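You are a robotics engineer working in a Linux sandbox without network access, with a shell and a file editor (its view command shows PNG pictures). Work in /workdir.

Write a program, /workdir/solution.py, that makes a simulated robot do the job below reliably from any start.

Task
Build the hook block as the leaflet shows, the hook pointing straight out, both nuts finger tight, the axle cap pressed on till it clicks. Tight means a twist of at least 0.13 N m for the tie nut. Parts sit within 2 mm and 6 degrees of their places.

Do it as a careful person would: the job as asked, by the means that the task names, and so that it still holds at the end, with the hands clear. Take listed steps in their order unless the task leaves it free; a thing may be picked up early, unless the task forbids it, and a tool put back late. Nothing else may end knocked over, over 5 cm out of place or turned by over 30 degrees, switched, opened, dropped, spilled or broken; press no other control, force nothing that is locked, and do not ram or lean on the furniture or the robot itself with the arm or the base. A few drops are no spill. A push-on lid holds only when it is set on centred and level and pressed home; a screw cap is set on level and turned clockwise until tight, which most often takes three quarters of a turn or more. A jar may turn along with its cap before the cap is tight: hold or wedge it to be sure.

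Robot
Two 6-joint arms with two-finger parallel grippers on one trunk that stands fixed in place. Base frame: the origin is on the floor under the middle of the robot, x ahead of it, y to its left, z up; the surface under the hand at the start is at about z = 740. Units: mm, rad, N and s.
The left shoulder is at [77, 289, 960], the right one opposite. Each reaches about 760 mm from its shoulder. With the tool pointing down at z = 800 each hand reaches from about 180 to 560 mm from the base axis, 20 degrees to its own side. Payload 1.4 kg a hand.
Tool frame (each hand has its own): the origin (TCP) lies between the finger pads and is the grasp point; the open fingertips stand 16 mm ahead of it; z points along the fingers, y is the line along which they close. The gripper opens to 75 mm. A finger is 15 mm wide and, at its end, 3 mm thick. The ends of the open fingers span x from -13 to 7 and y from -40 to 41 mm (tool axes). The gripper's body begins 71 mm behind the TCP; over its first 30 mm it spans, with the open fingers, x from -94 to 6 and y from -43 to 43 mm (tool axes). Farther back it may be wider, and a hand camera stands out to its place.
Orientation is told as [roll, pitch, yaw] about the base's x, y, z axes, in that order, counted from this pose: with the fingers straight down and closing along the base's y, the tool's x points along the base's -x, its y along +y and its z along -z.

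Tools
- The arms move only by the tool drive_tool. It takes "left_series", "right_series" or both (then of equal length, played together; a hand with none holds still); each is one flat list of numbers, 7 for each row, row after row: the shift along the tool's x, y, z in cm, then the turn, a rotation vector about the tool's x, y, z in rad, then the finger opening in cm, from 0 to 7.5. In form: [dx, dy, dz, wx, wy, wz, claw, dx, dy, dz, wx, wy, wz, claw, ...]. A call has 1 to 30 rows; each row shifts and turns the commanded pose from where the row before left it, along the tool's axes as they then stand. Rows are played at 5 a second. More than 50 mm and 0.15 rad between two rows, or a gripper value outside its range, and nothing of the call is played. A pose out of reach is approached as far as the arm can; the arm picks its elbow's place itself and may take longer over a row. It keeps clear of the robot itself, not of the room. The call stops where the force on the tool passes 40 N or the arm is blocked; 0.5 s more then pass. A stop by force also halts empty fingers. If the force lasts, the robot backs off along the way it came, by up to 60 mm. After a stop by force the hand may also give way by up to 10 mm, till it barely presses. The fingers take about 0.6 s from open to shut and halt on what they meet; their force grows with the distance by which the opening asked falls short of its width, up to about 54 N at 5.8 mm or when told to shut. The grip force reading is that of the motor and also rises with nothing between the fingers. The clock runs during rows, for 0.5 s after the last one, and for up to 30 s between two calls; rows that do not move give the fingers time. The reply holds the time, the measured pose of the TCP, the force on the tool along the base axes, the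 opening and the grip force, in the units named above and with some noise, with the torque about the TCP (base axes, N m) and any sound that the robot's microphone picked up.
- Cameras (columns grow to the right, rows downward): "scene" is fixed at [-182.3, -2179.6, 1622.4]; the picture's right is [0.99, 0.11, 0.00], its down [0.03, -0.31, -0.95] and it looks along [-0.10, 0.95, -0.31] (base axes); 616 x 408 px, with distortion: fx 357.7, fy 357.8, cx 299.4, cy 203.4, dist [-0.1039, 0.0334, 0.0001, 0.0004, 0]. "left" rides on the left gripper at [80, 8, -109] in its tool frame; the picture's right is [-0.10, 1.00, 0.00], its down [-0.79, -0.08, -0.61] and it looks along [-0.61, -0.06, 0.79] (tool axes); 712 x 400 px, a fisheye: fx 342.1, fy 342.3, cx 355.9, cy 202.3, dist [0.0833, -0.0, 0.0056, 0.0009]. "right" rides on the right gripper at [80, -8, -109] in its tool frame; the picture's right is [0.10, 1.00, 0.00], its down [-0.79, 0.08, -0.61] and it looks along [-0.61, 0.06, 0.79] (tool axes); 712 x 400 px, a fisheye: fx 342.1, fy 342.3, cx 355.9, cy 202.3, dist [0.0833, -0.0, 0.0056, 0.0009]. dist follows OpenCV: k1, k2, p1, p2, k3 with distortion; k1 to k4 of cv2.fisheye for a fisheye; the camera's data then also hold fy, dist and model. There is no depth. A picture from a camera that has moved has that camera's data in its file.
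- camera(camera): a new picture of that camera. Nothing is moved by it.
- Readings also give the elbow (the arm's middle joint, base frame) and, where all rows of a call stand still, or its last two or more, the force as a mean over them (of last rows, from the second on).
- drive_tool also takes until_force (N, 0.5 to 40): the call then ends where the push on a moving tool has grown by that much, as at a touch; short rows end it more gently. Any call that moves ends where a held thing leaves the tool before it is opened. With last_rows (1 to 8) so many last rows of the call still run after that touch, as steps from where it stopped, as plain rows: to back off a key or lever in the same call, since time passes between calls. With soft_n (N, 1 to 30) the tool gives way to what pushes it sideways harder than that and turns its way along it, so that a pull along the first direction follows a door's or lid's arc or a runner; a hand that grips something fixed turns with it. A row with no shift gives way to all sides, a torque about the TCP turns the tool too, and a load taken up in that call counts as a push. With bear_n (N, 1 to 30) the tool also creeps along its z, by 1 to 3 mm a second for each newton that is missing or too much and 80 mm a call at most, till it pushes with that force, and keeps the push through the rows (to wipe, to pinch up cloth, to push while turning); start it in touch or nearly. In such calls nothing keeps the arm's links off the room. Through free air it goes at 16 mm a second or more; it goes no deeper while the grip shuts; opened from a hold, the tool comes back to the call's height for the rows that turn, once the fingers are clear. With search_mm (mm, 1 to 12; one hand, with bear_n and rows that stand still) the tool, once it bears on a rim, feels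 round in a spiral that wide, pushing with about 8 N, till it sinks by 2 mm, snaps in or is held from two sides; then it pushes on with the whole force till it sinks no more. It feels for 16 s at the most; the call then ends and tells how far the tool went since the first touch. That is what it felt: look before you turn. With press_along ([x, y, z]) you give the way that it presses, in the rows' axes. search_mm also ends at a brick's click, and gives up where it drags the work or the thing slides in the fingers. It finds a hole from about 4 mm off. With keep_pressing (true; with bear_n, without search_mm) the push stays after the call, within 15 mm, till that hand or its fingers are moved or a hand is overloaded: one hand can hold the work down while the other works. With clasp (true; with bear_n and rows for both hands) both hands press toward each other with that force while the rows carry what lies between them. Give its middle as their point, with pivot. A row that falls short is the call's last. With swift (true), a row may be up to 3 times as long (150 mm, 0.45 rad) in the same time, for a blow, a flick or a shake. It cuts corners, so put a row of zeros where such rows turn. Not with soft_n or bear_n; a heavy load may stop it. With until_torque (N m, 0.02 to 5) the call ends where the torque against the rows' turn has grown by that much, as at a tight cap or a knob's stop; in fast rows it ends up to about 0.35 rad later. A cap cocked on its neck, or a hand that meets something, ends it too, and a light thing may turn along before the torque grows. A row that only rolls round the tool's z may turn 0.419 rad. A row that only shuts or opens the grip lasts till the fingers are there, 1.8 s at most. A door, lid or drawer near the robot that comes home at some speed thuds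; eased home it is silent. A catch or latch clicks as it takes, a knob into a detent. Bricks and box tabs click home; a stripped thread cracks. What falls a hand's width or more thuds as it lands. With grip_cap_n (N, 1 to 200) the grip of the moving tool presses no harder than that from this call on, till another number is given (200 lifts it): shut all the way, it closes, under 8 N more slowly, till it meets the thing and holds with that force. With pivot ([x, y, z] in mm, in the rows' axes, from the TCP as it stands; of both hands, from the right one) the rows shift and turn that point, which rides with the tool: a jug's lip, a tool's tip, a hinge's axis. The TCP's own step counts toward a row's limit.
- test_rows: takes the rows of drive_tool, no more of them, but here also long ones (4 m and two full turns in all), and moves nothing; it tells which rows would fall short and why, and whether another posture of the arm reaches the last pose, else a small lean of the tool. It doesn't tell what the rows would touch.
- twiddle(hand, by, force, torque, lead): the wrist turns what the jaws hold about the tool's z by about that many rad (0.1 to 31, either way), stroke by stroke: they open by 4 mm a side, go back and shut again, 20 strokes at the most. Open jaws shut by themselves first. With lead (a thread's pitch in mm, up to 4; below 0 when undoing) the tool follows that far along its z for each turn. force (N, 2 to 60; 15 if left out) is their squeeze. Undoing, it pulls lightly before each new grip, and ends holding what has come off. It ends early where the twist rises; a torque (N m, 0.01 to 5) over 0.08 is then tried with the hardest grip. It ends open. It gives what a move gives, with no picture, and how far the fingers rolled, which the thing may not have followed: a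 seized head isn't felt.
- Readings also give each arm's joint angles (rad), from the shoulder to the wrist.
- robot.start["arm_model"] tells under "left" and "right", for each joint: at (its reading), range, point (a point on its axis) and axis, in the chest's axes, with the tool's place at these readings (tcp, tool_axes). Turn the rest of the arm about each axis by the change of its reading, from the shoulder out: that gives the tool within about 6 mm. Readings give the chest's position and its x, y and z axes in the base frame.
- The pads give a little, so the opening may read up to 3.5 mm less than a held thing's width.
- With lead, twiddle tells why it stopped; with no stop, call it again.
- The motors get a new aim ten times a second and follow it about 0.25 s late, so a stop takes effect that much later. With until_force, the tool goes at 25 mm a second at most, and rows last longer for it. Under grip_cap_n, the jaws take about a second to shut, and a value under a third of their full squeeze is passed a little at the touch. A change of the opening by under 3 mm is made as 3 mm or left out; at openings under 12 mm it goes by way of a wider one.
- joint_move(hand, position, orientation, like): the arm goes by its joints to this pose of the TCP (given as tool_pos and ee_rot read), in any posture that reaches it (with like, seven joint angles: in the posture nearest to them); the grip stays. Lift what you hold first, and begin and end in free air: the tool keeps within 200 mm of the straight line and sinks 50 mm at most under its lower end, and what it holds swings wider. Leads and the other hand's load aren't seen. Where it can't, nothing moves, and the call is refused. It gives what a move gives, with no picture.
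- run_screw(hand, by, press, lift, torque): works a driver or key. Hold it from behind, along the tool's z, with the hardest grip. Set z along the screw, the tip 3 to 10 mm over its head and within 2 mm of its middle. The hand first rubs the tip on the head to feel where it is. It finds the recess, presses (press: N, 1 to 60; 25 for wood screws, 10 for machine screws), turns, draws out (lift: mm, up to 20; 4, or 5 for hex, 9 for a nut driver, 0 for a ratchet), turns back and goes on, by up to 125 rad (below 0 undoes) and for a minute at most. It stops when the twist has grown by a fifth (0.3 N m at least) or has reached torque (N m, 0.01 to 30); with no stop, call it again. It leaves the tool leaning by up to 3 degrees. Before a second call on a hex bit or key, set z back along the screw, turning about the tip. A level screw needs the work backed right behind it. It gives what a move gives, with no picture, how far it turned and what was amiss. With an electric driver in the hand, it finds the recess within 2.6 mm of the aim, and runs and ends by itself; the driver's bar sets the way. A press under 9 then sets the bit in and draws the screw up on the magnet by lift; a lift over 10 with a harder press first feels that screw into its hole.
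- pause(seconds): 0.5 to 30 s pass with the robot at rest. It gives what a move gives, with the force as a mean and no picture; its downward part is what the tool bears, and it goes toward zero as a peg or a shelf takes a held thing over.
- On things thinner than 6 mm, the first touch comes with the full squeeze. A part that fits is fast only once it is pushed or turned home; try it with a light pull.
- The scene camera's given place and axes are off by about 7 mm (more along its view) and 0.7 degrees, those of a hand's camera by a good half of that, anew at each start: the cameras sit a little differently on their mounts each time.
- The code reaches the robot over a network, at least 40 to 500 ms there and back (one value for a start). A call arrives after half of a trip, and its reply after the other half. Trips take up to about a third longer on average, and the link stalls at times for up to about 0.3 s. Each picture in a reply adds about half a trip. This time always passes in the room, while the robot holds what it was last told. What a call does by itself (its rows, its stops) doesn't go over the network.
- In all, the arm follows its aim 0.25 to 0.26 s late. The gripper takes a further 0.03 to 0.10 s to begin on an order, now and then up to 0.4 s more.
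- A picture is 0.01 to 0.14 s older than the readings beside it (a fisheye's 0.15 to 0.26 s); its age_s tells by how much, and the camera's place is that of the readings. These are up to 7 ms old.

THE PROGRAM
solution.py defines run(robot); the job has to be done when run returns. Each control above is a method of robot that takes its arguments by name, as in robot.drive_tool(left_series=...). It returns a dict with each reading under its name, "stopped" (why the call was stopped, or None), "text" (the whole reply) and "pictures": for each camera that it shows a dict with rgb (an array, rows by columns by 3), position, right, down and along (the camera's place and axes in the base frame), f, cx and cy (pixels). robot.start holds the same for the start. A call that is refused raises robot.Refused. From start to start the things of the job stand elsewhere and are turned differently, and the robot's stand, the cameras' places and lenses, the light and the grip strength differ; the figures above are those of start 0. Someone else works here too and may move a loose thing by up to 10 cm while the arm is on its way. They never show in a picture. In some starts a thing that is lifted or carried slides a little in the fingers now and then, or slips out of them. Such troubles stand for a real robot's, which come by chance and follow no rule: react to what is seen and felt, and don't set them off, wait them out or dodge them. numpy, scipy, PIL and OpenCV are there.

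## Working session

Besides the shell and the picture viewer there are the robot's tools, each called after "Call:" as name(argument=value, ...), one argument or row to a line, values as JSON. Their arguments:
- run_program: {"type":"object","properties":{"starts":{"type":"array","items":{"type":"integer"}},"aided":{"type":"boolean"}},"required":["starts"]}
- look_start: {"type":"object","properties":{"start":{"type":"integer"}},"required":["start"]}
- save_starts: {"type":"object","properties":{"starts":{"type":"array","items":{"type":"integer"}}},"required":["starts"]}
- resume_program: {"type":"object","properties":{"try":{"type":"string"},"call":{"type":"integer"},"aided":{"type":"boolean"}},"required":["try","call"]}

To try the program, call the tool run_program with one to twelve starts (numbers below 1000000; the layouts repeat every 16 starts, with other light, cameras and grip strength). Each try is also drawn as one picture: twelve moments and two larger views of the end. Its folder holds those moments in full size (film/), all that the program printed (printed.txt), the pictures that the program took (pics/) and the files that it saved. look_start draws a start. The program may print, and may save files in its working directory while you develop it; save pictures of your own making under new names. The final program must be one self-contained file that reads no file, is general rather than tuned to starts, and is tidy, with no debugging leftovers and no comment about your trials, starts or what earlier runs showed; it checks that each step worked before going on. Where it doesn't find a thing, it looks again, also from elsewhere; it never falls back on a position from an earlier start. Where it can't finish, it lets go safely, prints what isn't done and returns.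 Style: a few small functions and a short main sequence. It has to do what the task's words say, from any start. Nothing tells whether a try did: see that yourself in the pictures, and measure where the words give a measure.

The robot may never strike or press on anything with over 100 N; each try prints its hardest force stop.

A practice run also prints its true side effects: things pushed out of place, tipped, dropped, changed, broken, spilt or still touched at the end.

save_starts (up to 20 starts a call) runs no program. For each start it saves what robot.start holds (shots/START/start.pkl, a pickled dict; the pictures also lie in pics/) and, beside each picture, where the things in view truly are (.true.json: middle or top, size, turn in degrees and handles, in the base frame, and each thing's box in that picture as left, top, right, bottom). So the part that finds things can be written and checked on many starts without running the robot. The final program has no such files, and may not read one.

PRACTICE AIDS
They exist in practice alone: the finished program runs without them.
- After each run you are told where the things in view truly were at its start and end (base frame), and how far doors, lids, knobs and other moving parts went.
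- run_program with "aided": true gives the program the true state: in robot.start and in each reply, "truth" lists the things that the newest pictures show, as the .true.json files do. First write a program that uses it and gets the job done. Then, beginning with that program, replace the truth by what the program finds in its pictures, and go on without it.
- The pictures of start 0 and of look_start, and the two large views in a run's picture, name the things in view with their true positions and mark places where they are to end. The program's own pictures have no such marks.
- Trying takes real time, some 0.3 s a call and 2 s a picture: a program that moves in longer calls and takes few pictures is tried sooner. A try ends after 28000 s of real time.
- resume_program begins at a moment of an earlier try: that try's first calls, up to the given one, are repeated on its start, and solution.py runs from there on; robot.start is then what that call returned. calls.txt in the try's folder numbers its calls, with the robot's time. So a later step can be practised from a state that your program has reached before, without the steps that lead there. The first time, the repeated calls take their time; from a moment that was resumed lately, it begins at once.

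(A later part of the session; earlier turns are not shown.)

```bash
cd /workdir && wc -l src/*.py && ls dev tmp | head -120 && cat dev/t_fall.py
```

```text
   85 src/a_geometry.py
   86 src/b_outlines.py
  182 src/c_view.py
  239 src/d_arm.py
   57 src/e_survey.py
  253 src/f_parts.py
  126 src/g_finding.py
  166 src/h_plan.py
   73 src/i_bench.py
  224 src/j_handling.py
  103 src/k_fastening.py
   62 src/y_steps.py
   12 src/z_main.py
 1668 total
dev:
base.py
calls.py
carries.py
cases.txt
data.py
devlib.py
e1.py
e2.py
fingers.py
fit0.py
fit1.py
fit2.py
fit3.py
fit4.py
hdr.py
inject.py
mk.sh
notight.py
shapefit.py
show.py
step.sh
sub.py
summ.sh
t.py
t_acc.py
t_acc2.py
t_at.py
t_batch.py
t_batch2.py
t_batch3.py
t_batch4.py
t_batch5.py
t_batch6.py
t_body.py
t_bundle.py
t_c.py
t_cal.py
t_ch.py
t_cross.py
t_det.py
t_drops.py
t_err.py
t_fall.py
t_guard.py
t_guard2.py
t_hook.py
t_ik.py
t_insp.py
t_l.py
t_ly.py
t_p1.py
t_plan.py
t_s.py
t_s2.py
t_sh.py
t_stops.py
t_w2.py
t_watch.py
util.py
w2_opts.py
x1.py
x10.py
x11.py
x12.py
x2.py
x3.py
x4.py
x5.py
x6.py
x7.py
x8.py
x9.py

tmp:
a.png
b.png
bench1.pkl
bench10.pkl
bench11.pkl
bench12.pkl
bench13.pkl
bench14.pkl
bench15.pkl
bench16.pkl
bench2.pkl
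bench3.pkl
bench4.pkl
bench5.pkl
bench6.pkl
bench7.pkl
bench8.pkl
bench9.pkl
cal.pkl
cal2.pkl
cal4.pkl
carries_030_start1.pkl
carries_030_start10.pkl
carries_030_start11.pkl
carries_030_start13.pkl
carries_030_start5.pkl
carries_030_start7.pkl
carries_033_start11.pkl
carries_033_start2.pkl
carries_033_start3.pkl
carries_033_start4.pkl
carries_033_start7.pkl
carries_033_start8.pkl
crossposes.pkl
det_after.txt
det_before.txt
ed1.py
ed2.py
ed3.py
ed4.py
ed5.py
ed6.py
fing.pkl
fingV.pkl
jigposes.pkl
exec(open('/workdir/dev/hdr.py').read())
from multiprocessing import Pool
CASES=[('036_start38',7,SPACER,440,999),('041_start50',8,SPACER,364,385),('041_start51',7,SPACER,442,670),('041_start62',8,SPACER,390,412),('041_start61',11,NUT,672,712),('041_start61',12,NUT,741,830),
('041_start55',9,CROSSHEAD,527,613),('041_start57',10,CHEEK,490,572),('041_start61',10,CHEEK,618,636),('041_start61',10,CHEEK,647,660),('041_start55',5,SHEAVE,305,380),('041_start53',2,SHEAVE,125,192),('041_start61',9,CROSSHEAD,392,450)]
exec(open('dev/cases.txt').read())
def one(c):
    run,k,kind,a,z=CASES[c]; b=getbench(run,k); LOG,_=pickle.load(open(f'runs/{run}/log.pkl','rb')); out='%d %s %s'%(c,run,kind.name)
    J=[np.array([*t['centre'][:2],740.]) for l in LOG for t in l[4].get('truth',[]) if t['name']=='studded cheek'][0]
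    V=list(getviews(run,lambda d:a<d['n']<z and d['tag'].startswith('look'))); key=kind.name.split()[-1]
    tr={(tuple(np.array(t['centre'])-J),t['tilt']) for v in V for t in v.truth or [] if (t['name'].split()[-1]==key or t['name'].split()[0]==key in('crosshead','spacer')) and t['name']!='studded cheek'}
    out+=' true '+' '.join('%d,%d,%d/t%d'%(*p,t) for p,t in tr); t0=time.process_time(); area=(True,vacant(JIG_SOLIDS+b.fixtures)); n=0
    for i in range(0,min(len(V)-5,36),6):
        P=[p for p in find_parts(V[i:i+6],b.block()+b.fixtures[:1],kind,area) if p.kind is kind and not any(map(p.same_as,[Part(CHEEK,pose((0,0,8)))]+b.built))]; o=[]; n+=1
        for p in P:
            cen=carry(p.T,(-1.8,-40,28) if kind is CROSSHEAD else (0,0,kind.bodies[0][4]/2)); q,t=min(tr,key=lambda x:norm(cen-x[0])); e=norm(cen-q)
            o.append(('%d e%.0f t%.0f/%d'%(100*p.score,e,np.degrees(np.arccos(p.T[2,2])),t) if e<25 else 'F%d@%d,%d'%(100*p.score,*cen[:2]))+'*'*(p.look is not kind.looks[0]))
        out+='\n    %s: '%V[i].side[0]+', '.join(o) if i==0 else ' | %s: '%V[i].side[0]+', '.join(o)
    return out+' cpu %.0f'%((time.process_time()-t0)/max(n,1))
cv2.setNumThreads(1)
if __name__=='__main__':
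    for o in Pool(2).imap(one,eval(sys.argv[1]) if len(sys.argv)>1 else range(len(CASES))): print(o,flush=True)
```

```bash
cd /workdir && cat src/a_geometry.py src/b_outlines.py src/c_view.py
```

```text
"""Builds the hook block on its jig, guided by the two hand cameras.

All places are in the jig's frame, in mm: the origin is on the table under the middle of the
studded cheek, z is up and the hook is to point along -y. Poses are 4 x 4 matrices.
"""
import contextlib
import dataclasses
import functools
import itertools

import cv2
import numpy as np
from numpy.linalg import inv, norm
from scipy.ndimage import gaussian_filter1d
from scipy.spatial.transform import Rotation


class Trouble(Exception):
    """A step did not work."""


# ---------------------------------------------------------------- poses

def pose(shift=(0, 0, 0), turn=(0, 0, 0)):
    T = np.eye(4)
    T[:3, 3] = shift
    T[:3, :3] = turn if np.ndim(turn) == 2 else cv2.Rodrigues(np.array(turn, float))[0]
    return T


def spin(yaw):
    return pose(turn=(0, 0, yaw))


def carry(T, points):
    return np.asarray(points) @ T[:3, :3].T + T[:3, 3]


def rotvec(T):
    return Rotation.from_matrix(T[..., :3, :3].reshape(-1, 3, 3)).as_rotvec().reshape(T.shape[:-2] + (3,))


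def nudged(T, step):
    """T turned about its own origin by step[:3] and shifted by step[3:], in the outer axes."""
    return pose(T[:3, 3] + step[3:], pose(turn=step[:3])[:3, :3] @ T[:3, :3])


def gap(A, B):
    """The step that nudges A to B."""
    return np.r_[rotvec(B @ inv(A)), B[:3, 3] - A[:3, 3]]


def raised(T, height):
    return pose((0, 0, height)) @ T


def unit(v):
    return v / (norm(v, axis=-1, keepdims=True) + 1e-12)


def spread(tilt, yaw, level, height):
    """The covariance of a step, from its deviations in rad and mm."""
    return np.diag(np.square([tilt, tilt, yaw, level, level, height]))


def fuse(link, doubt, step, told, before=None):
    """A Kalman update from a fit that made this step under that doubt: the state's step and its covariance."""
    before = link if before is None else before
    return link @ np.linalg.solve(doubt, step), before - link @ told @ inv(np.eye(6) + doubt @ told) @ link.T


def distance_to(solid, points):
    """Signed distance from a solid: (pose of its foot, half width, half length, corner radius, height)."""
    T, half_x, half_y, corner, height = solid
    p = carry(inv(T), points)
    x, y = abs(p[..., 0]) - half_x + corner, abs(p[..., 1]) - half_y + corner
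    side = np.hypot(x.clip(0), y.clip(0)) + np.maximum(x, y).clip(None, 0) - corner
    end = abs(p[..., 2] - height / 2) - height / 2
    return np.hypot(side.clip(0), end.clip(0)) + np.maximum(side, end).clip(None, 0)


def post(x, y, z, radius, height):
    return pose((x, y, z)), radius, radius, radius, height


# ---------------------------------------------------------------- outlines
# An outline has a row for each edge point: its place, the edge's direction (the inside lies to
# its left in a picture) and the colour step from outside to inside (zeros: any step).

ANY, DARK, LIGHT = (0, 0, 0), (-1, 0, 0), (1, 0, 0)
HOOK_HOLE, AXLE, STUDS = -69.0, 24.0, (-30.0, 78.0)
CHEEK_TOP, BLOCK_TOP, AXLE_TOP, STUD_TOP = 16.0, 66.0, 74.0, 83.0


def edge_points(places, directions, cue):
    return np.hstack([places, np.broadcast_to(directions, places.shape), np.broadcast_to(cue, places.shape)])


def line(a, b, cue=ANY, step=3):
    a, b = np.array(a, float), np.array(b, float)
    count = max(2, round(norm(b - a) / step))
    return edge_points(a + np.outer((np.arange(count) + .5) / count, b - a), unit(b - a), cue)


def circle(x, y, z, radius, cue=ANY, count=32):
    angle = np.linspace(0, 2 * np.pi, count, False)
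    c, s = np.cos(angle), np.sin(angle)
    return edge_points(np.c_[x + radius * c, y + radius * s, z + 0 * c], np.c_[-s, c, 0 * c], cue)


def rectangle(half_x, half_y, corner, z, cue, step=6):
    x, y = half_x - corner, half_y - corner
    return np.vstack([line((s * half_x, -s * y, z), (s * half_x, s * y, z), cue, step) for s in (1, -1)]
                     + [line((s * x, s * half_y, z), (-s * x, s * half_y, z), cue, step / 2) for s in (1, -1)])


def facing(outline, eye):
    """Which points of a level outline lie on the side towards the eye."""
    return ((eye[:2] - outline[:, :2]) * outline[:, [4, 3]] * (1, -1)).sum(1) > 0


def lowered(outline, depth):
    return outline - depth * np.eye(9)[2]


def flanks(x, y, low, high, radius, eye, cue=ANY):
    """The two sides of an upright cylinder."""
    away = np.array([x, y, 0]) - eye * (1, 1, 0)
    if norm(away) < 2 * radius:
        return np.empty((0, 9))
    sine = radius / norm(away)
    right, back = np.cross(unit(away), (0, 0, radius)) * np.sqrt(1 - sine ** 2), unit(away) * radius * sine
    foot, head = (x, y, low) - back, (x, y, high) - back
    return np.vstack([line(foot + right, head + right, cue), line(head - right, foot - right, cue)])


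def slab(half_x, half_y, corner, z, near_z, cue, eye):
    """The edges of a plate. Those towards the eye show a little lower than the others."""
    outline = rectangle(half_x, half_y, corner, z, cue)
    outline[facing(outline, eye), 2] = near_z
    return outline


def jig_outline(eye):
    parts = [slab(55.15, 118, 4, 6.8, 1.3, DARK, eye), slab(27.1, 94, 13, 15.5, 14.8, LIGHT, eye),
             circle(0, HOOK_HOLE, 15.4, 7.05, DARK, 16)]
    parts += [circle(x, y, 11.9, 6.7, LIGHT, 12) for x in (-44, 44) for y in (-107, 107)]
    for y, radius, top in (STUDS[0], 5.9, STUD_TOP), (STUDS[1], 5.9, STUD_TOP), (AXLE, 7.9, AXLE_TOP):
        parts += [flanks(0, y, CHEEK_TOP + 8, top - 3, radius, eye), circle(0, y, top + .2, radius - 1.25, ANY, 16)]
    return np.vstack(parts)


JIG_SOLIDS = [(pose(), 55, 118, 3, 8), (pose((0, 0, 8)), 27, 94, 12, 8), post(0, AXLE, 16, 8, AXLE_TOP - 16),
              *(post(0, y, 16, 6, STUD_TOP - 16) for y in STUDS),
              *(post(x, y, 8, 7.5, 5) for x in (-44, 44) for y in (-107, 107))]


def finger_outline(opening):
    """Both fingers as the hand's camera sees them, in the tool's frame."""
    corners = np.array([(-35.8, .55, -24), (-23.3, .55, -4), (-7.15, .55, 16), (4.3, .55, 16), (4.3, 3.4, 16),
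                        (6.5, 6.9, -14.3), (6.5, 14.2, -32), (6.5, 20, -46)]) + (0, opening / 2, 0)
    return np.vstack([line(a, b, DARK, 1.5) for side in (corners[::-1], corners * (1, -1, 1))
                      for a, b in zip(side, side[1:])])


def finger_slices():
    """Points that span one finger, from its inner face outwards, and the gripper's body behind it."""
    levels = [(16, -7.2, 3.4), (-4, -23.3, 5.7), (-14, -29.6, 6.9), (-32, -41, 14.2), (-46, -80, 21), (-56, -90, 27)]
    return np.array([[(x, y, z) for x in (back, 6.5) for y in (0, thick)] for z, back, thick in levels])


# ---------------------------------------------------------------- pictures

CELL = 2
GROUND = np.stack([*np.mgrid[-210:340:CELL, -600:600:CELL], np.full((275, 600), 8.)], -1)


def wood_colour(picture):
    pixels = picture['rgb'][::4, ::4].reshape(-1, 3)
    red, green, blue = pixels.T
    woody = (red > 1.08 * green) & (green > 1.15 * blue) & (blue > .35 * red) & (red > 70)
    return np.median(pixels[woody], axis=0) if woody.sum() > 200 else np.array([170., 135, 90])


# Colours are tested on a picture's tint: its colour divided by that of the table's wood.

def grey(red, green, blue):
    return blue > 1.22 * red


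def white(red, green, blue):
    return (blue > 1.22 * red) & (red > .8)


def dark(red, green, blue):
    return red < .55


def charcoal(red, green, blue):
    return (blue > 1.22 * red) & (red < .65)


def bronze(red, green, blue):
    return blue < .8 * red


def yellow(red, green, blue):
    return (blue < .68 * green) & (green > .8) & (red < 1.35 * green)


def scarlet(red, green, blue):
    return (red > 1.45 * green) & (blue > .8 * green)


def bare(red, green, blue):
    return (abs(blue - red) < .2 * red) & (red > .55)


class View:
    """A hand camera's picture, with the camera's pose."""

    def __init__(self, picture, T, hue):
        self.T, self.lens = T, np.array(picture['dist'])
        self.focal = np.array([picture['f'], picture['fy']])
        self.middle = np.array([picture['cx'], picture['cy']])
        self.rgb, self.soft = picture['rgb'], cv2.GaussianBlur(picture['rgb'], (0, 0), .8)
        self.wood = np.float32(hue / hue[0] * wood_colour(picture)[0])
        self.free = np.ones(self.rgb.shape[:2], np.uint8)

    def project(self, points):
        p = carry(inv(self.T), points)
        r = np.hypot(p[..., :1], p[..., 1:2]) + 1e-9
        angle = np.arctan2(r, p[..., 2:])
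        return self.middle + self.focal * p[..., :2] / r * angle * np.polyval([*self.lens[::-1], 1], angle ** 2)

    def on_level(self, pixels, z):
        """Where the rays through these pixels meet the level z."""
        flat = (np.asarray(pixels, float) - self.middle) / self.focal
        angle = r = norm(flat, axis=-1, keepdims=True) + 1e-9
        for _ in range(10):
            angle = r / np.polyval([*self.lens[::-1], 1], angle ** 2)
        rays = np.concatenate([flat / r * np.sin(angle), np.cos(angle)], -1) @ self.T[:3, :3].T
        return self.T[:3, 3] + rays * (self.T[2, 3] - z) / np.maximum(-rays[..., 2:], 1e-3)

    def hide(self, points):
        """Rules out the pixels that a convex body with these corners covers."""
        cv2.fillConvexPoly(self.free, cv2.convexHull(self.project(points).round().astype(np.int32)), 0)

    def has(self, colour, pixels=None):
        """Which of some pixels, or of all, show a colour."""
        rgb = self.soft if pixels is None else self.sample(self.soft, pixels)
        return colour(*np.moveaxis(rgb / self.wood + .02, -1, 0))

    def contours(self, colour, closing=3):
        mask = cv2.morphologyEx(self.has(colour) * self.free, cv2.MORPH_CLOSE, np.ones((closing, closing), np.uint8))
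        return cv2.findContours(mask, cv2.RETR_EXTERNAL, cv2.CHAIN_APPROX_NONE)[0]

    def ground(self):
        return np.float32(self.project(GROUND))

    def spots(self, colour, least, most, areas):
        """The pixels in the middle of the patches of a colour, within any of some areas of the ground,
        whose half width in mm is between these bounds."""
        mask, middles = np.zeros_like(self.free), set()
        for contour in self.contours(colour, 5):
            small = np.ptp(self.on_level(contour[:, 0], 8), axis=0).max() < 2.5 * most + 20
            cv2.drawContours(mask, [cv2.convexHull(contour) if small else contour], 0, 1, -1)
        for area in areas:
            depth = CELL * cv2.distanceTransform(self.sample(mask, self.ground) * area, cv2.DIST_L2, 5)
            count, labels = cv2.connectedComponents(np.uint8(depth > least))
            cores = (labels == k for k in range(1, count))
            middles |= {tuple(GROUND[core].mean(0)) for core in cores if depth[core].max() < most}
        return [self.project(middle) for middle in sorted(middles)]

    @staticmethod
    def sample(image, pixels):
        return cv2.remap(image, np.atleast_3d(pixels.astype(np.float32)).reshape(len(pixels), -1, 2), None,
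                         cv2.INTER_LINEAR).reshape(pixels.shape[:-1] + image.shape[2:])

    def colours(self, pixels):
        return self.sample(self.rgb, pixels) * (170 / self.wood[0])

    def shows(self, points, solids=()):
        """Which points are in the picture, and hidden neither by the hand nor by one of the solids."""
        seen = self.sample(self.free, self.project(points)) > 0
        sight = points[:, None] + unit(self.T[:3, 3] - points)[:, None] * np.arange(0, 130, 3.)[:, None]
        for solid in solids:
            if distance_to(solid, sight[:, ::10]).min() < 20:
                distance = distance_to(solid, sight)
                seen &= (distance.min(1) > 1.5) | (abs(distance[:, 0]) < 1.5) & (distance.min(1) > -2)
        return seen

    def normals(self, T, outline):
        pixels = self.project(carry(T, outline[:, :3]))
        along = unit(self.project(carry(T, outline[:, :3] + .1 * outline[:, 3:6])) - pixels)
        return pixels, along[:, ::-1] * (1, -1)

    def steps(self, pixels, inward, cue, reach):
        """How strong an edge there is at each half pixel along the normals."""
        offsets = np.arange(-reach - 2, reach + 2.1, .5)
        profile = self.colours(pixels[:, None] + offsets[:, None] * inward[:, None])
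        slope = 2 * gaussian_filter1d(profile, 1.4, axis=1, order=1)
        return offsets, np.where(cue.any(1)[:, None], (slope * cue[:, None]).sum(2), norm(slope, axis=2) / 1.5)

    def edges(self, T, outline, reach):
        """The edge nearest to each point of the outline: its pixel, normal and weight."""
        pixels, inward = self.normals(T, outline)
        offsets, strength = self.steps(pixels, inward, outline[:, 6:], reach)
        left, middle, right = strength[:, 2:-4], strength[:, 3:-3], strength[:, 4:-2]
        peaks = np.where((middle >= left) & (middle > right), middle.clip(0), 0)
        best = np.arange(len(pixels)), (np.sqrt(peaks) * np.exp(-.5 * (offsets[3:-3] / reach) ** 2)).argmax(1)
        fine = (left - right)[best] / np.minimum((left - 2 * middle + right)[best], -1e-6) / 4
        found = pixels + (offsets[3:-3][best[1]] + fine.clip(-.5, .5))[:, None] * inward
        return found, inward, ((peaks[best] - 2) / 8).clip(0, 1)

    def slide(self, T, outline, reach, doubt):
        """The pose shifted, in the likeliest way, to where in the picture the outline matches best."""
        pixels, inward = self.normals(T, outline)
        grid = np.arange(-reach, reach + .1, 1 if reach < 12 else 2)
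        shifts = np.stack(np.meshgrid(grid, grid), -1).reshape(-1, 2)
        places = pixels[:, None] + shifts
        slope = (self.colours(places + inward[:, None]) - self.colours(places - inward[:, None])) / 2
        cue = outline[:, None, 6:]
        strength = np.where(cue.any(2), (slope * cue).sum(2), norm(slope, axis=2) / 1.5)
        match = np.tanh(strength.clip(0) / 15).mean(0) * (1 - .1 * (shifts ** 2).sum(1) / reach ** 2)
        middle = carry(T, outline[:, :3].mean(0))
        slope = self.project(middle + np.eye(3)) - self.project(middle)
        link = doubt[3:, 3:] @ slope
        return pose(link @ np.linalg.solve(slope.T @ link, shifts[match.argmax()])) @ T

    def fit(self, shape, guess, doubt, solids=(), search=0, start=None, reaches=(4, 3, 2, 1.5, 1.5)):
        """Fits a shape's pose. Returns it, the share of its edges that match, and what the picture tells of it."""
        T = guess if start is None else start
        outline = shape(carry(inv(T), self.T[:3, 3]))
        outline = outline[self.shows(carry(T, outline[:, :3]), solids)]
        if len(outline) < 12:
            return guess, 0., np.zeros((6, 6))
        if search:
            return self.fit(shape, guess, doubt, solids, 0, self.slide(T, outline, search, doubt), reaches)
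        trust = inv(doubt)
        for reach in reaches:
            found, inward, weight = self.edges(T, outline, reach)
            for _ in range(2):
                trials = np.array([carry(nudged(T, step), outline[:, :3]) for step in np.eye(7, 6, -1) * 1e-4])
                miss = ((self.project(trials) - found) * inward).sum(2)
                slope, miss = (miss[1:] - miss[0]) * 1e4, miss[0]
                weighted = slope * weight / (1 + (3 * miss / reach) ** 2) / reach ** 2
                told = weighted @ slope.T
                T = nudged(T, -np.linalg.solve(told + trust, weighted @ miss + trust @ gap(guess, T)))
        return T, (weight * np.exp(-miss ** 2)).sum() / (len(miss) + 4), told
```

```bash
cd /workdir && cat src/d_arm.py src/e_survey.py
```

```text
# ---------------------------------------------------------------- arms

DOWN = pose(turn=np.diag([-1., 1, -1]))
JOINTS = [0, 1, 3, 4, 5, 6]
TIP = 16.0
OPEN = 75.0
TRAVEL_HEIGHT = 155.0
BEAM = pose((0, 0, 800)), 166, 440, 0, 58  # the robot's base, which overhangs the table, in its own frame


class Arm:
    """An arm and its camera. Its readings are off; a Kalman filter learns by how much from views of the jig.

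    The filter's state: a step of the base (6), a step of the flange (6), the joints' offsets (6),
    their give under weight (6) and their play at the moment (6).
    """
    PLAY = .004
    DOUBT = np.diag(np.square([.008, .008, .08, 40, 40, 5] + [.006] * 3 + [1] * 3 + [.02, .03, .04, .06, .04, .06]
                              + [0, .02, .02, .02, .02, 0] + [PLAY] * 6))

    def __init__(self, robot, side):
        self.robot, self.side, self.sign = robot, side, 1 if side == 'left' else -1
        model, chest = robot.start['arm_model'][side], np.array(robot.start['chest position'])
        self.zero, self.range = np.array(model['at'])[JOINTS], np.array(model['range'])[JOINTS] + (.1, -.1)
        self.axes, self.points = unit(np.array(model['axis'])[JOINTS]), np.array(model['point'])[JOINTS] + chest
        self.flange = pose(model['tcp'] + chest, Rotation.from_matrix(np.transpose(model['tool_axes'])).as_matrix())
        self.mount = pose((80, 8 * self.sign, -109),
                          Rotation.from_euler('xyz', [-37.7, 0, 90 + 5.6 * self.sign], degrees=True).as_matrix())
        self.base = pose((0, 0, -740))
        self.state, self.doubt = np.zeros(30), self.DOUBT
        self.hue, self.opening, self.failed, self.clicked = np.ones(3), OPEN, [], False
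        self.kind, self.span, self.match = None, 0, 0.
        self.grip = self.taken = self.held = np.eye(4)
        self.take(robot.start)
        self.q_seen = self.q

    def take(self, reply):
        """Keeps the readings of a reply."""
        self.reply = reply
        turn = Rotation.from_euler('xyz', reply[self.side + '_ee_rot']).as_matrix()
        self.reading = pose(reply[self.side + '_tool_pos'], turn) @ DOWN
        self.q = np.array(reply[self.side + '_joint angles'])[JOINTS]
        self.width = reply[self.side + '_gripper_width']
        self.clicked |= any(sound in str(reply.get('heard')) for sound in ('snap', 'click'))

    def chain(self, q):
        """The tool's pose as it would be read at these joint angles, and how it moves with each joint."""
        turns = Rotation.from_rotvec(((q - self.zero)[..., None] * self.axes).reshape(-1, 3)).as_matrix()
        links = np.tile(np.eye(4), q.shape + (1, 1))
        links[..., :3, :3] = turns.reshape(q.shape + (3, 3))
        links[..., :3, 3] = self.points - np.einsum('...jab,jb->...ja', links[..., :3, :3], self.points)
        for j in range(1, 6):
            links[..., j, :, :] = links[..., j - 1, :, :] @ links[..., j, :, :]
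        T = links[..., 5, :, :] @ self.flange
        axes = np.einsum('...jab,jb->...ja', links[..., :3, :3], self.axes)
        points = np.einsum('...jab,jb->...ja', links[..., :3, :3], self.points) + links[..., :3, 3]
        return T, np.concatenate([axes, np.cross(axes, T[..., None, :3, 3] - points)], -1)

    def true_pose(self, q, state=None):
        s = self.state if state is None else state
        T, motion = self.chain(q)
        weight = T[..., None, :3, :3] @ (-40, 0, -110)
        lever = (motion[..., 3:] + np.cross(motion[..., :3], weight))[..., 2] / 400
        fading = np.exp(-norm(q - self.q_seen, axis=-1, keepdims=True))
        true = self.chain(q + s[12:18] + s[18:24] * lever + s[24:] * fading)[0]
        return nudged(self.base, s[:6]) @ true @ pose(s[9:12], s[6:9])

    def tool(self, q=None, reading=None):
        """Where the tool truly is."""
        q, reading = (self.q, self.reading) if q is None else (q, reading)
        return self.true_pose(q) @ inv(self.chain(q)[0]) @ reading

    def solve(self, goals):
        """Joint angles for each of these tool poses, and whether they reach it."""
        goals = np.asarray(goals)
        away = carry(inv(self.base), goals[..., :3, 3]) - self.points[0]
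        q = np.arctan2(away[..., 1:2], away[..., :1]) * (1, 0, 0, 0, 0, 0) + (0, .6, 1.5, 1, 1.57, 0)
        scale, (low, high) = np.repeat([1, 1 / 200], 3), self.range.T
        for _ in range(25):
            T = self.true_pose(q)
            miss = np.stack([rotvec(goals @ inv(T)), (goals - T)[..., :3, 3]], -2) @ self.base[:3, :3]
            miss = (miss.reshape(q.shape) * scale)[..., None]
            if abs(miss).max() < 1e-4:
                break
            motion = self.chain(q)[1] * scale
            motion *= np.where((motion @ miss)[..., 0] < 0, q > low, q < high)[..., None]
            damping = (1e-3 + .1 * norm(miss, axis=-2, keepdims=True)) * np.eye(6)
            step = np.linalg.solve(motion @ motion.swapaxes(-1, -2) + damping, motion @ miss)[..., 0]
            q = np.clip(q + step / np.maximum(1, 2 * abs(step).max(-1, keepdims=True)), low, high)
        return q, norm(self.true_pose(q) - goals, axis=(-1, -2)) < .3

    def learn(self, view, q, solids):
        """Fits the jig in a view taken at q; corrects the view and the filter. Returns how well it matched."""
        fading = np.r_[np.ones(24), np.full(6, np.exp(-norm(q - self.q_seen) - .05))]
        self.state, self.q_seen = self.state * fading, q
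        self.doubt = self.doubt * np.outer(fading, fading) + np.diag((1 - fading ** 2) * self.PLAY ** 2)
        before = self.true_pose(q)
        effect = np.array([gap(np.eye(4), before @ inv(self.true_pose(q, self.state + step)))
                           for step in np.eye(30) * 1e-5]).T * 1e5
        doubt = effect @ self.doubt @ effect.T + spread(3e-4, 3e-4, .1, .1)
        search = int(np.clip(4 * np.sqrt(doubt[3, 3] + doubt[4, 4]), 8, 40))
        reaches = (12, 8, 6, 4, 3, 2, 1.5, 1.5) if search > 15 else (5, 4, 3, 2, 1.5, 1.5)
        T, match, told = view.fit(jig_outline, np.eye(4), doubt, solids, search, reaches=reaches)
        if match > .35:
            step, self.doubt = fuse(self.doubt @ effect.T, doubt, gap(np.eye(4), T), told, self.doubt)
            self.state = self.state + step
            view.T = inv(T) @ view.T
        return match

    def find_fingers(self, pictures):
        """Learns from the fingers' outlines where the camera sits on the hand."""
        shifts = []
        for picture in pictures:
            view = View(picture, DOWN @ self.mount, self.hue)
            fits = [view.fit(lambda eye: finger_outline(OPEN), DOWN, spread(.004, .004, 6, 6), search=30,
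                             start=raised(DOWN, z), reaches=(6, 4, 3, 2, 1.5)) for z in (-10, -3, 3, 10)]
            shifts.append(max(fits, key=lambda fit: fit[1])[:2])
        shifts = [gap(DOWN, T) for T, match in shifts if match > .9 * max(match for _, match in shifts)]
        self.mount = inv(nudged(DOWN, np.mean(shifts, axis=0))) @ DOWN @ self.mount

    def view(self, picture, tool, width):
        """A picture as a view, with the hand's own pixels marked."""
        view = View(picture, tool @ self.mount, self.hue)
        slices = finger_slices() + (0, width / 2, 0)
        pieces = [np.vstack(pair) * (1, side, 1) for pair in zip(slices, slices[1:]) for side in (1, -1)]
        pieces.append([(x, y, z) for x in (-90, 7) for y in (-50, 0, 50) for z in (-60, -75)])
        for piece in pieces:
            view.hide(carry(tool, piece))
        view.free = cv2.erode(view.free, np.ones((7, 7), np.uint8), borderValue=0)
        return view

    def drive(self, goals, pace=32, rest=2, **options):
        """Drives through these poses, given as they would be read. Returns whether it stopped early."""
        rows, at = [], self.reading
        for goal in goals:
            shift, turn = (inv(at) @ goal)[:3, 3], rotvec(inv(at) @ goal)
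            count = int(max(norm(shift), norm(turn) * 280) / pace) + 1
            rows += [[*(shift @ pose(turn=turn * k / count)[:3, :3] / count / 10), *(turn / count)] for k in range(count)]
            at = goal
        rows += [[0] * 6] * rest
        for first in range(0, len(rows), 30):
            series = [float(value) for row in rows[first:first + 30] for value in (*row, self.opening / 10)]
            self.take(self.robot.drive_tool(**{self.side + '_series': series}, **options))
            if self.reply['stopped'] or 'out of reach' in self.reply['text']:
                return True
        return False

    def as_read(self, T):
        return self.chain(self.solve(T)[0])[0]

    def go(self, T, within=.6):
        """Goes to a true pose. Each approach ends downwards, so the joints' friction acts as in a further descent."""
        goal = self.as_read(T)
        for share in 1, .8, .5, .5:
            aim = nudged(self.reading, share * gap(self.reading, goal))
            if self.drive([raised(aim, 6), aim], 10):
                raise Trouble('the arm was stopped')
            if norm(gap(self.reading, goal) * (100, 100, 100, 1, 1, .5)) < within:
                break

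    def shift(self, by, pace=8, **options):
        """Shifts the tool from where it was last sent."""
        return self.drive([self.as_read(pose(by) @ self.tool())], pace, **options)

    def outside(self, T):
        """A pose moved ahead as far as the fingertips need to pass the robot's base on their way up or down."""
        tips = [carry(frame, [(x, y, TIP) for x in (-7, 7) for y in (-41, 41)]) for frame in (inv(self.base) @ T, self.as_read(T))]
        return pose((max(0, BEAM[1] + 10 - np.min(tips, (0, 1))[0]), 0, 0)) @ T

    def lift(self, height):
        low = self.outside(raised(self.tool(), 30))
        self.drive(self.as_read([low, raised(low, height - 30)]), 11)

    def rise(self):
        """Lifts the hand clear of the studs."""
        self.lift(max(30, STUD_TOP + TIP + 20 - self.tool()[2, 3]))

    def stir(self, radius, depth):
        """Goes down in small circles, so that a chamfer finds its hole before the push grows."""
        share = np.linspace(0, 1, 29)[1:]
        angle, wide = share * 8 * np.pi, radius * np.minimum(1, 7 * np.minimum(share, 1 - share))
        shifts = np.c_[wide * np.cos(angle), wide * np.sin(angle), -depth * share]
        return self.drive([pose(by) @ self.reading for by in shifts])

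    def jaws(self, opening, force=None):
        self.opening = opening
        self.drive([], rest=3 if force else 2, **({'grip_cap_n': force} if force else {}))

    def press(self, force, rest=6, **options):
        """Creeps straight down till it bears on something with this force."""
        return self.drive([], rest=rest, bear_n=force, press_along=(-self.tool()[2, :3]).tolist(), **options)

    def holds(self):
        return self.kind is not None and -5 < self.width - self.span < 4

    def load(self):
        """The pose of the part in the fingers."""
        return self.tool() @ self.held

    def gauge(self, level):
        """Corrects the held part's distance from the camera, knowing that it rests on this level."""
        T = self.load()
        sight = unit(T[:3, 3] - (self.tool() @ self.mount)[:3, 3])
        shift = sight * sight[2] / (sight[2] ** 2 + .08) * np.clip(level - T[2, 3], -6, 6)
        self.held = self.taken = inv(self.tool()) @ pose(shift) @ T

    def heading(self, place):
        """The direction from the shoulder to a place."""
        x, y = place[:2] - carry(self.base, self.points[0])[:2]
        return np.arctan2(y, x)

    def drawn_in(self, T, elbow=.85):
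        """A pose drawn in towards the shoulder as far as the arm needs, and the joint angles for it."""
        outward = spin(self.heading(T[:3, 3]))[:3, 0]
        poses = [pose(-far * outward) @ T for far in range(0, 200, 10)]
        q, reached = self.solve(poses)
        first = ((q[:, 2] > elbow) & reached | (q[:, 2] > 1.6)).argmax()
        return poses[first], q[first]

    def travel(self, T):
        """Goes to a true pose by way of the travelling height."""
        T = self.outside(T)
        first, last = (self.drawn_in(raised(end, max(0, TRAVEL_HEIGHT - end[2, 3])), .3)[1] for end in (self.tool(), T))
        way = self.chain(np.linspace(first, last, int(abs(last - first).max() / .3) + 2))[0]
        way[:, 2, 3] = np.linspace(way[0, 2, 3], way[-1, 2, 3], len(way))
        if self.drive([*way, self.as_read(T)]):
            raise Trouble('the arm was stopped on its way')

    def snap(self):
        """A picture, with the readings that belong to it."""
        return self.robot.camera(camera=self.side)['pictures'][self.side], self.q, self.reading

    def look(self):
        return self.view(self.snap()[0], self.tool(), self.width)

    def park(self):
        self.travel(self.base @ pose((220, 470 * self.sign, 960)) @ DOWN)


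# ---------------------------------------------------------------- the jig and the arms' calibration

def hand_pose(x, y, z, yaw=0., tilt=0.):
    """A tool pose. With no yaw the fingers close along y; a tilt points them ahead."""
    return pose((x, y, z)) @ spin(yaw) @ pose(turn=(0, -tilt, 0)) @ DOWN


def long_axis(points):
    """The middle, heading, length and width of the level box round some points."""
    middle, sides, angle = cv2.minAreaRect(np.float32(points[:, :2]))
    return middle, np.radians(angle) - (sides[0] > sides[1]) * np.pi / 2, max(sides), min(sides)


def spot_jig(view):
    """The jig's most likely pose in a view that is not yet calibrated, and how well it matches."""
    best = np.eye(4), 0.
    for contour in view.contours(yellow, 13):
        middle, heading, length, width = long_axis(view.on_level(contour[:, 0], CHEEK_TOP))
        for flip in (0, np.pi) if 150 < length < 230 and 30 < width < 90 else ():
            fit = view.fit(jig_outline, pose((*middle, 0)) @ spin(heading + flip), spread(.06, .06, 15, 12),
                           search=16, reaches=(10, 8, 6, 4, 3, 2, 1.5))
            best = max(best, fit[:2], key=lambda fit: fit[1])
    return best


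def tour(arm, lift=0, yaw=0):
    """Takes the camera over the arm's side of the table, halting at each view point."""
    arm.opening = OPEN
    for x, y, tilt in (220, 420, 0), (230, 110, 0), (350, -20, 0), (470, 70, .3), (480, 370, .3), (360, 400, 0):
        arm.travel(arm.drawn_in(arm.base @ hand_pose(x, y * arm.sign, 950 + lift, yaw, tilt))[0])
        yield


def calibrate(arm):
    """Looks over the arm's side of the table, finds the jig and calibrates the arm on it. Returns the views."""
    shots = [arm.snap() for _ in tour(arm)]
    arm.hue = np.median([wood_colour(picture) for picture, _, _ in shots], axis=0)
    arm.find_fingers([picture for picture, _, _ in shots])
    spots = [spot_jig(arm.view(picture, arm.tool(q, reading), OPEN)) for picture, q, reading in shots]
    order = np.argsort([-match for _, match in spots])
    jig, match = spots[order[0]]
    if match < .5:
        raise Trouble('the jig was not found')
    arm.base = inv(pose(jig[:3, 3] * (1, 1, 0)) @ spin(rotvec(jig)[2])) @ arm.base
    for picture, q, reading in (shots[k] for k in order):
        arm.learn(arm.view(picture, arm.tool(q, reading), OPEN), q, JIG_SOLIDS)
    for yaw, tilt in (-1.4, 0), (0, .35), (1.4, 0):
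        stand = hand_pose(0, 0, 170, arm.heading(np.zeros(2)) + yaw, tilt) @ pose((25 + 100 * tilt, 0, 0))
        arm.travel(arm.drawn_in(stand)[0])
        shots.append(arm.snap())
        arm.learn(arm.view(shots[-1][0], arm.tool(), OPEN), arm.q, JIG_SOLIDS)
    arm.doubt = arm.DOUBT / 4
    for picture, q, reading in (shots[k] for k in (7, 6, 8, *order)):
        arm.learn(arm.view(picture, arm.tool(q, reading), OPEN), q, JIG_SOLIDS)
    return [arm.view(picture, arm.tool(q, reading), OPEN) for picture, q, reading in shots]
```

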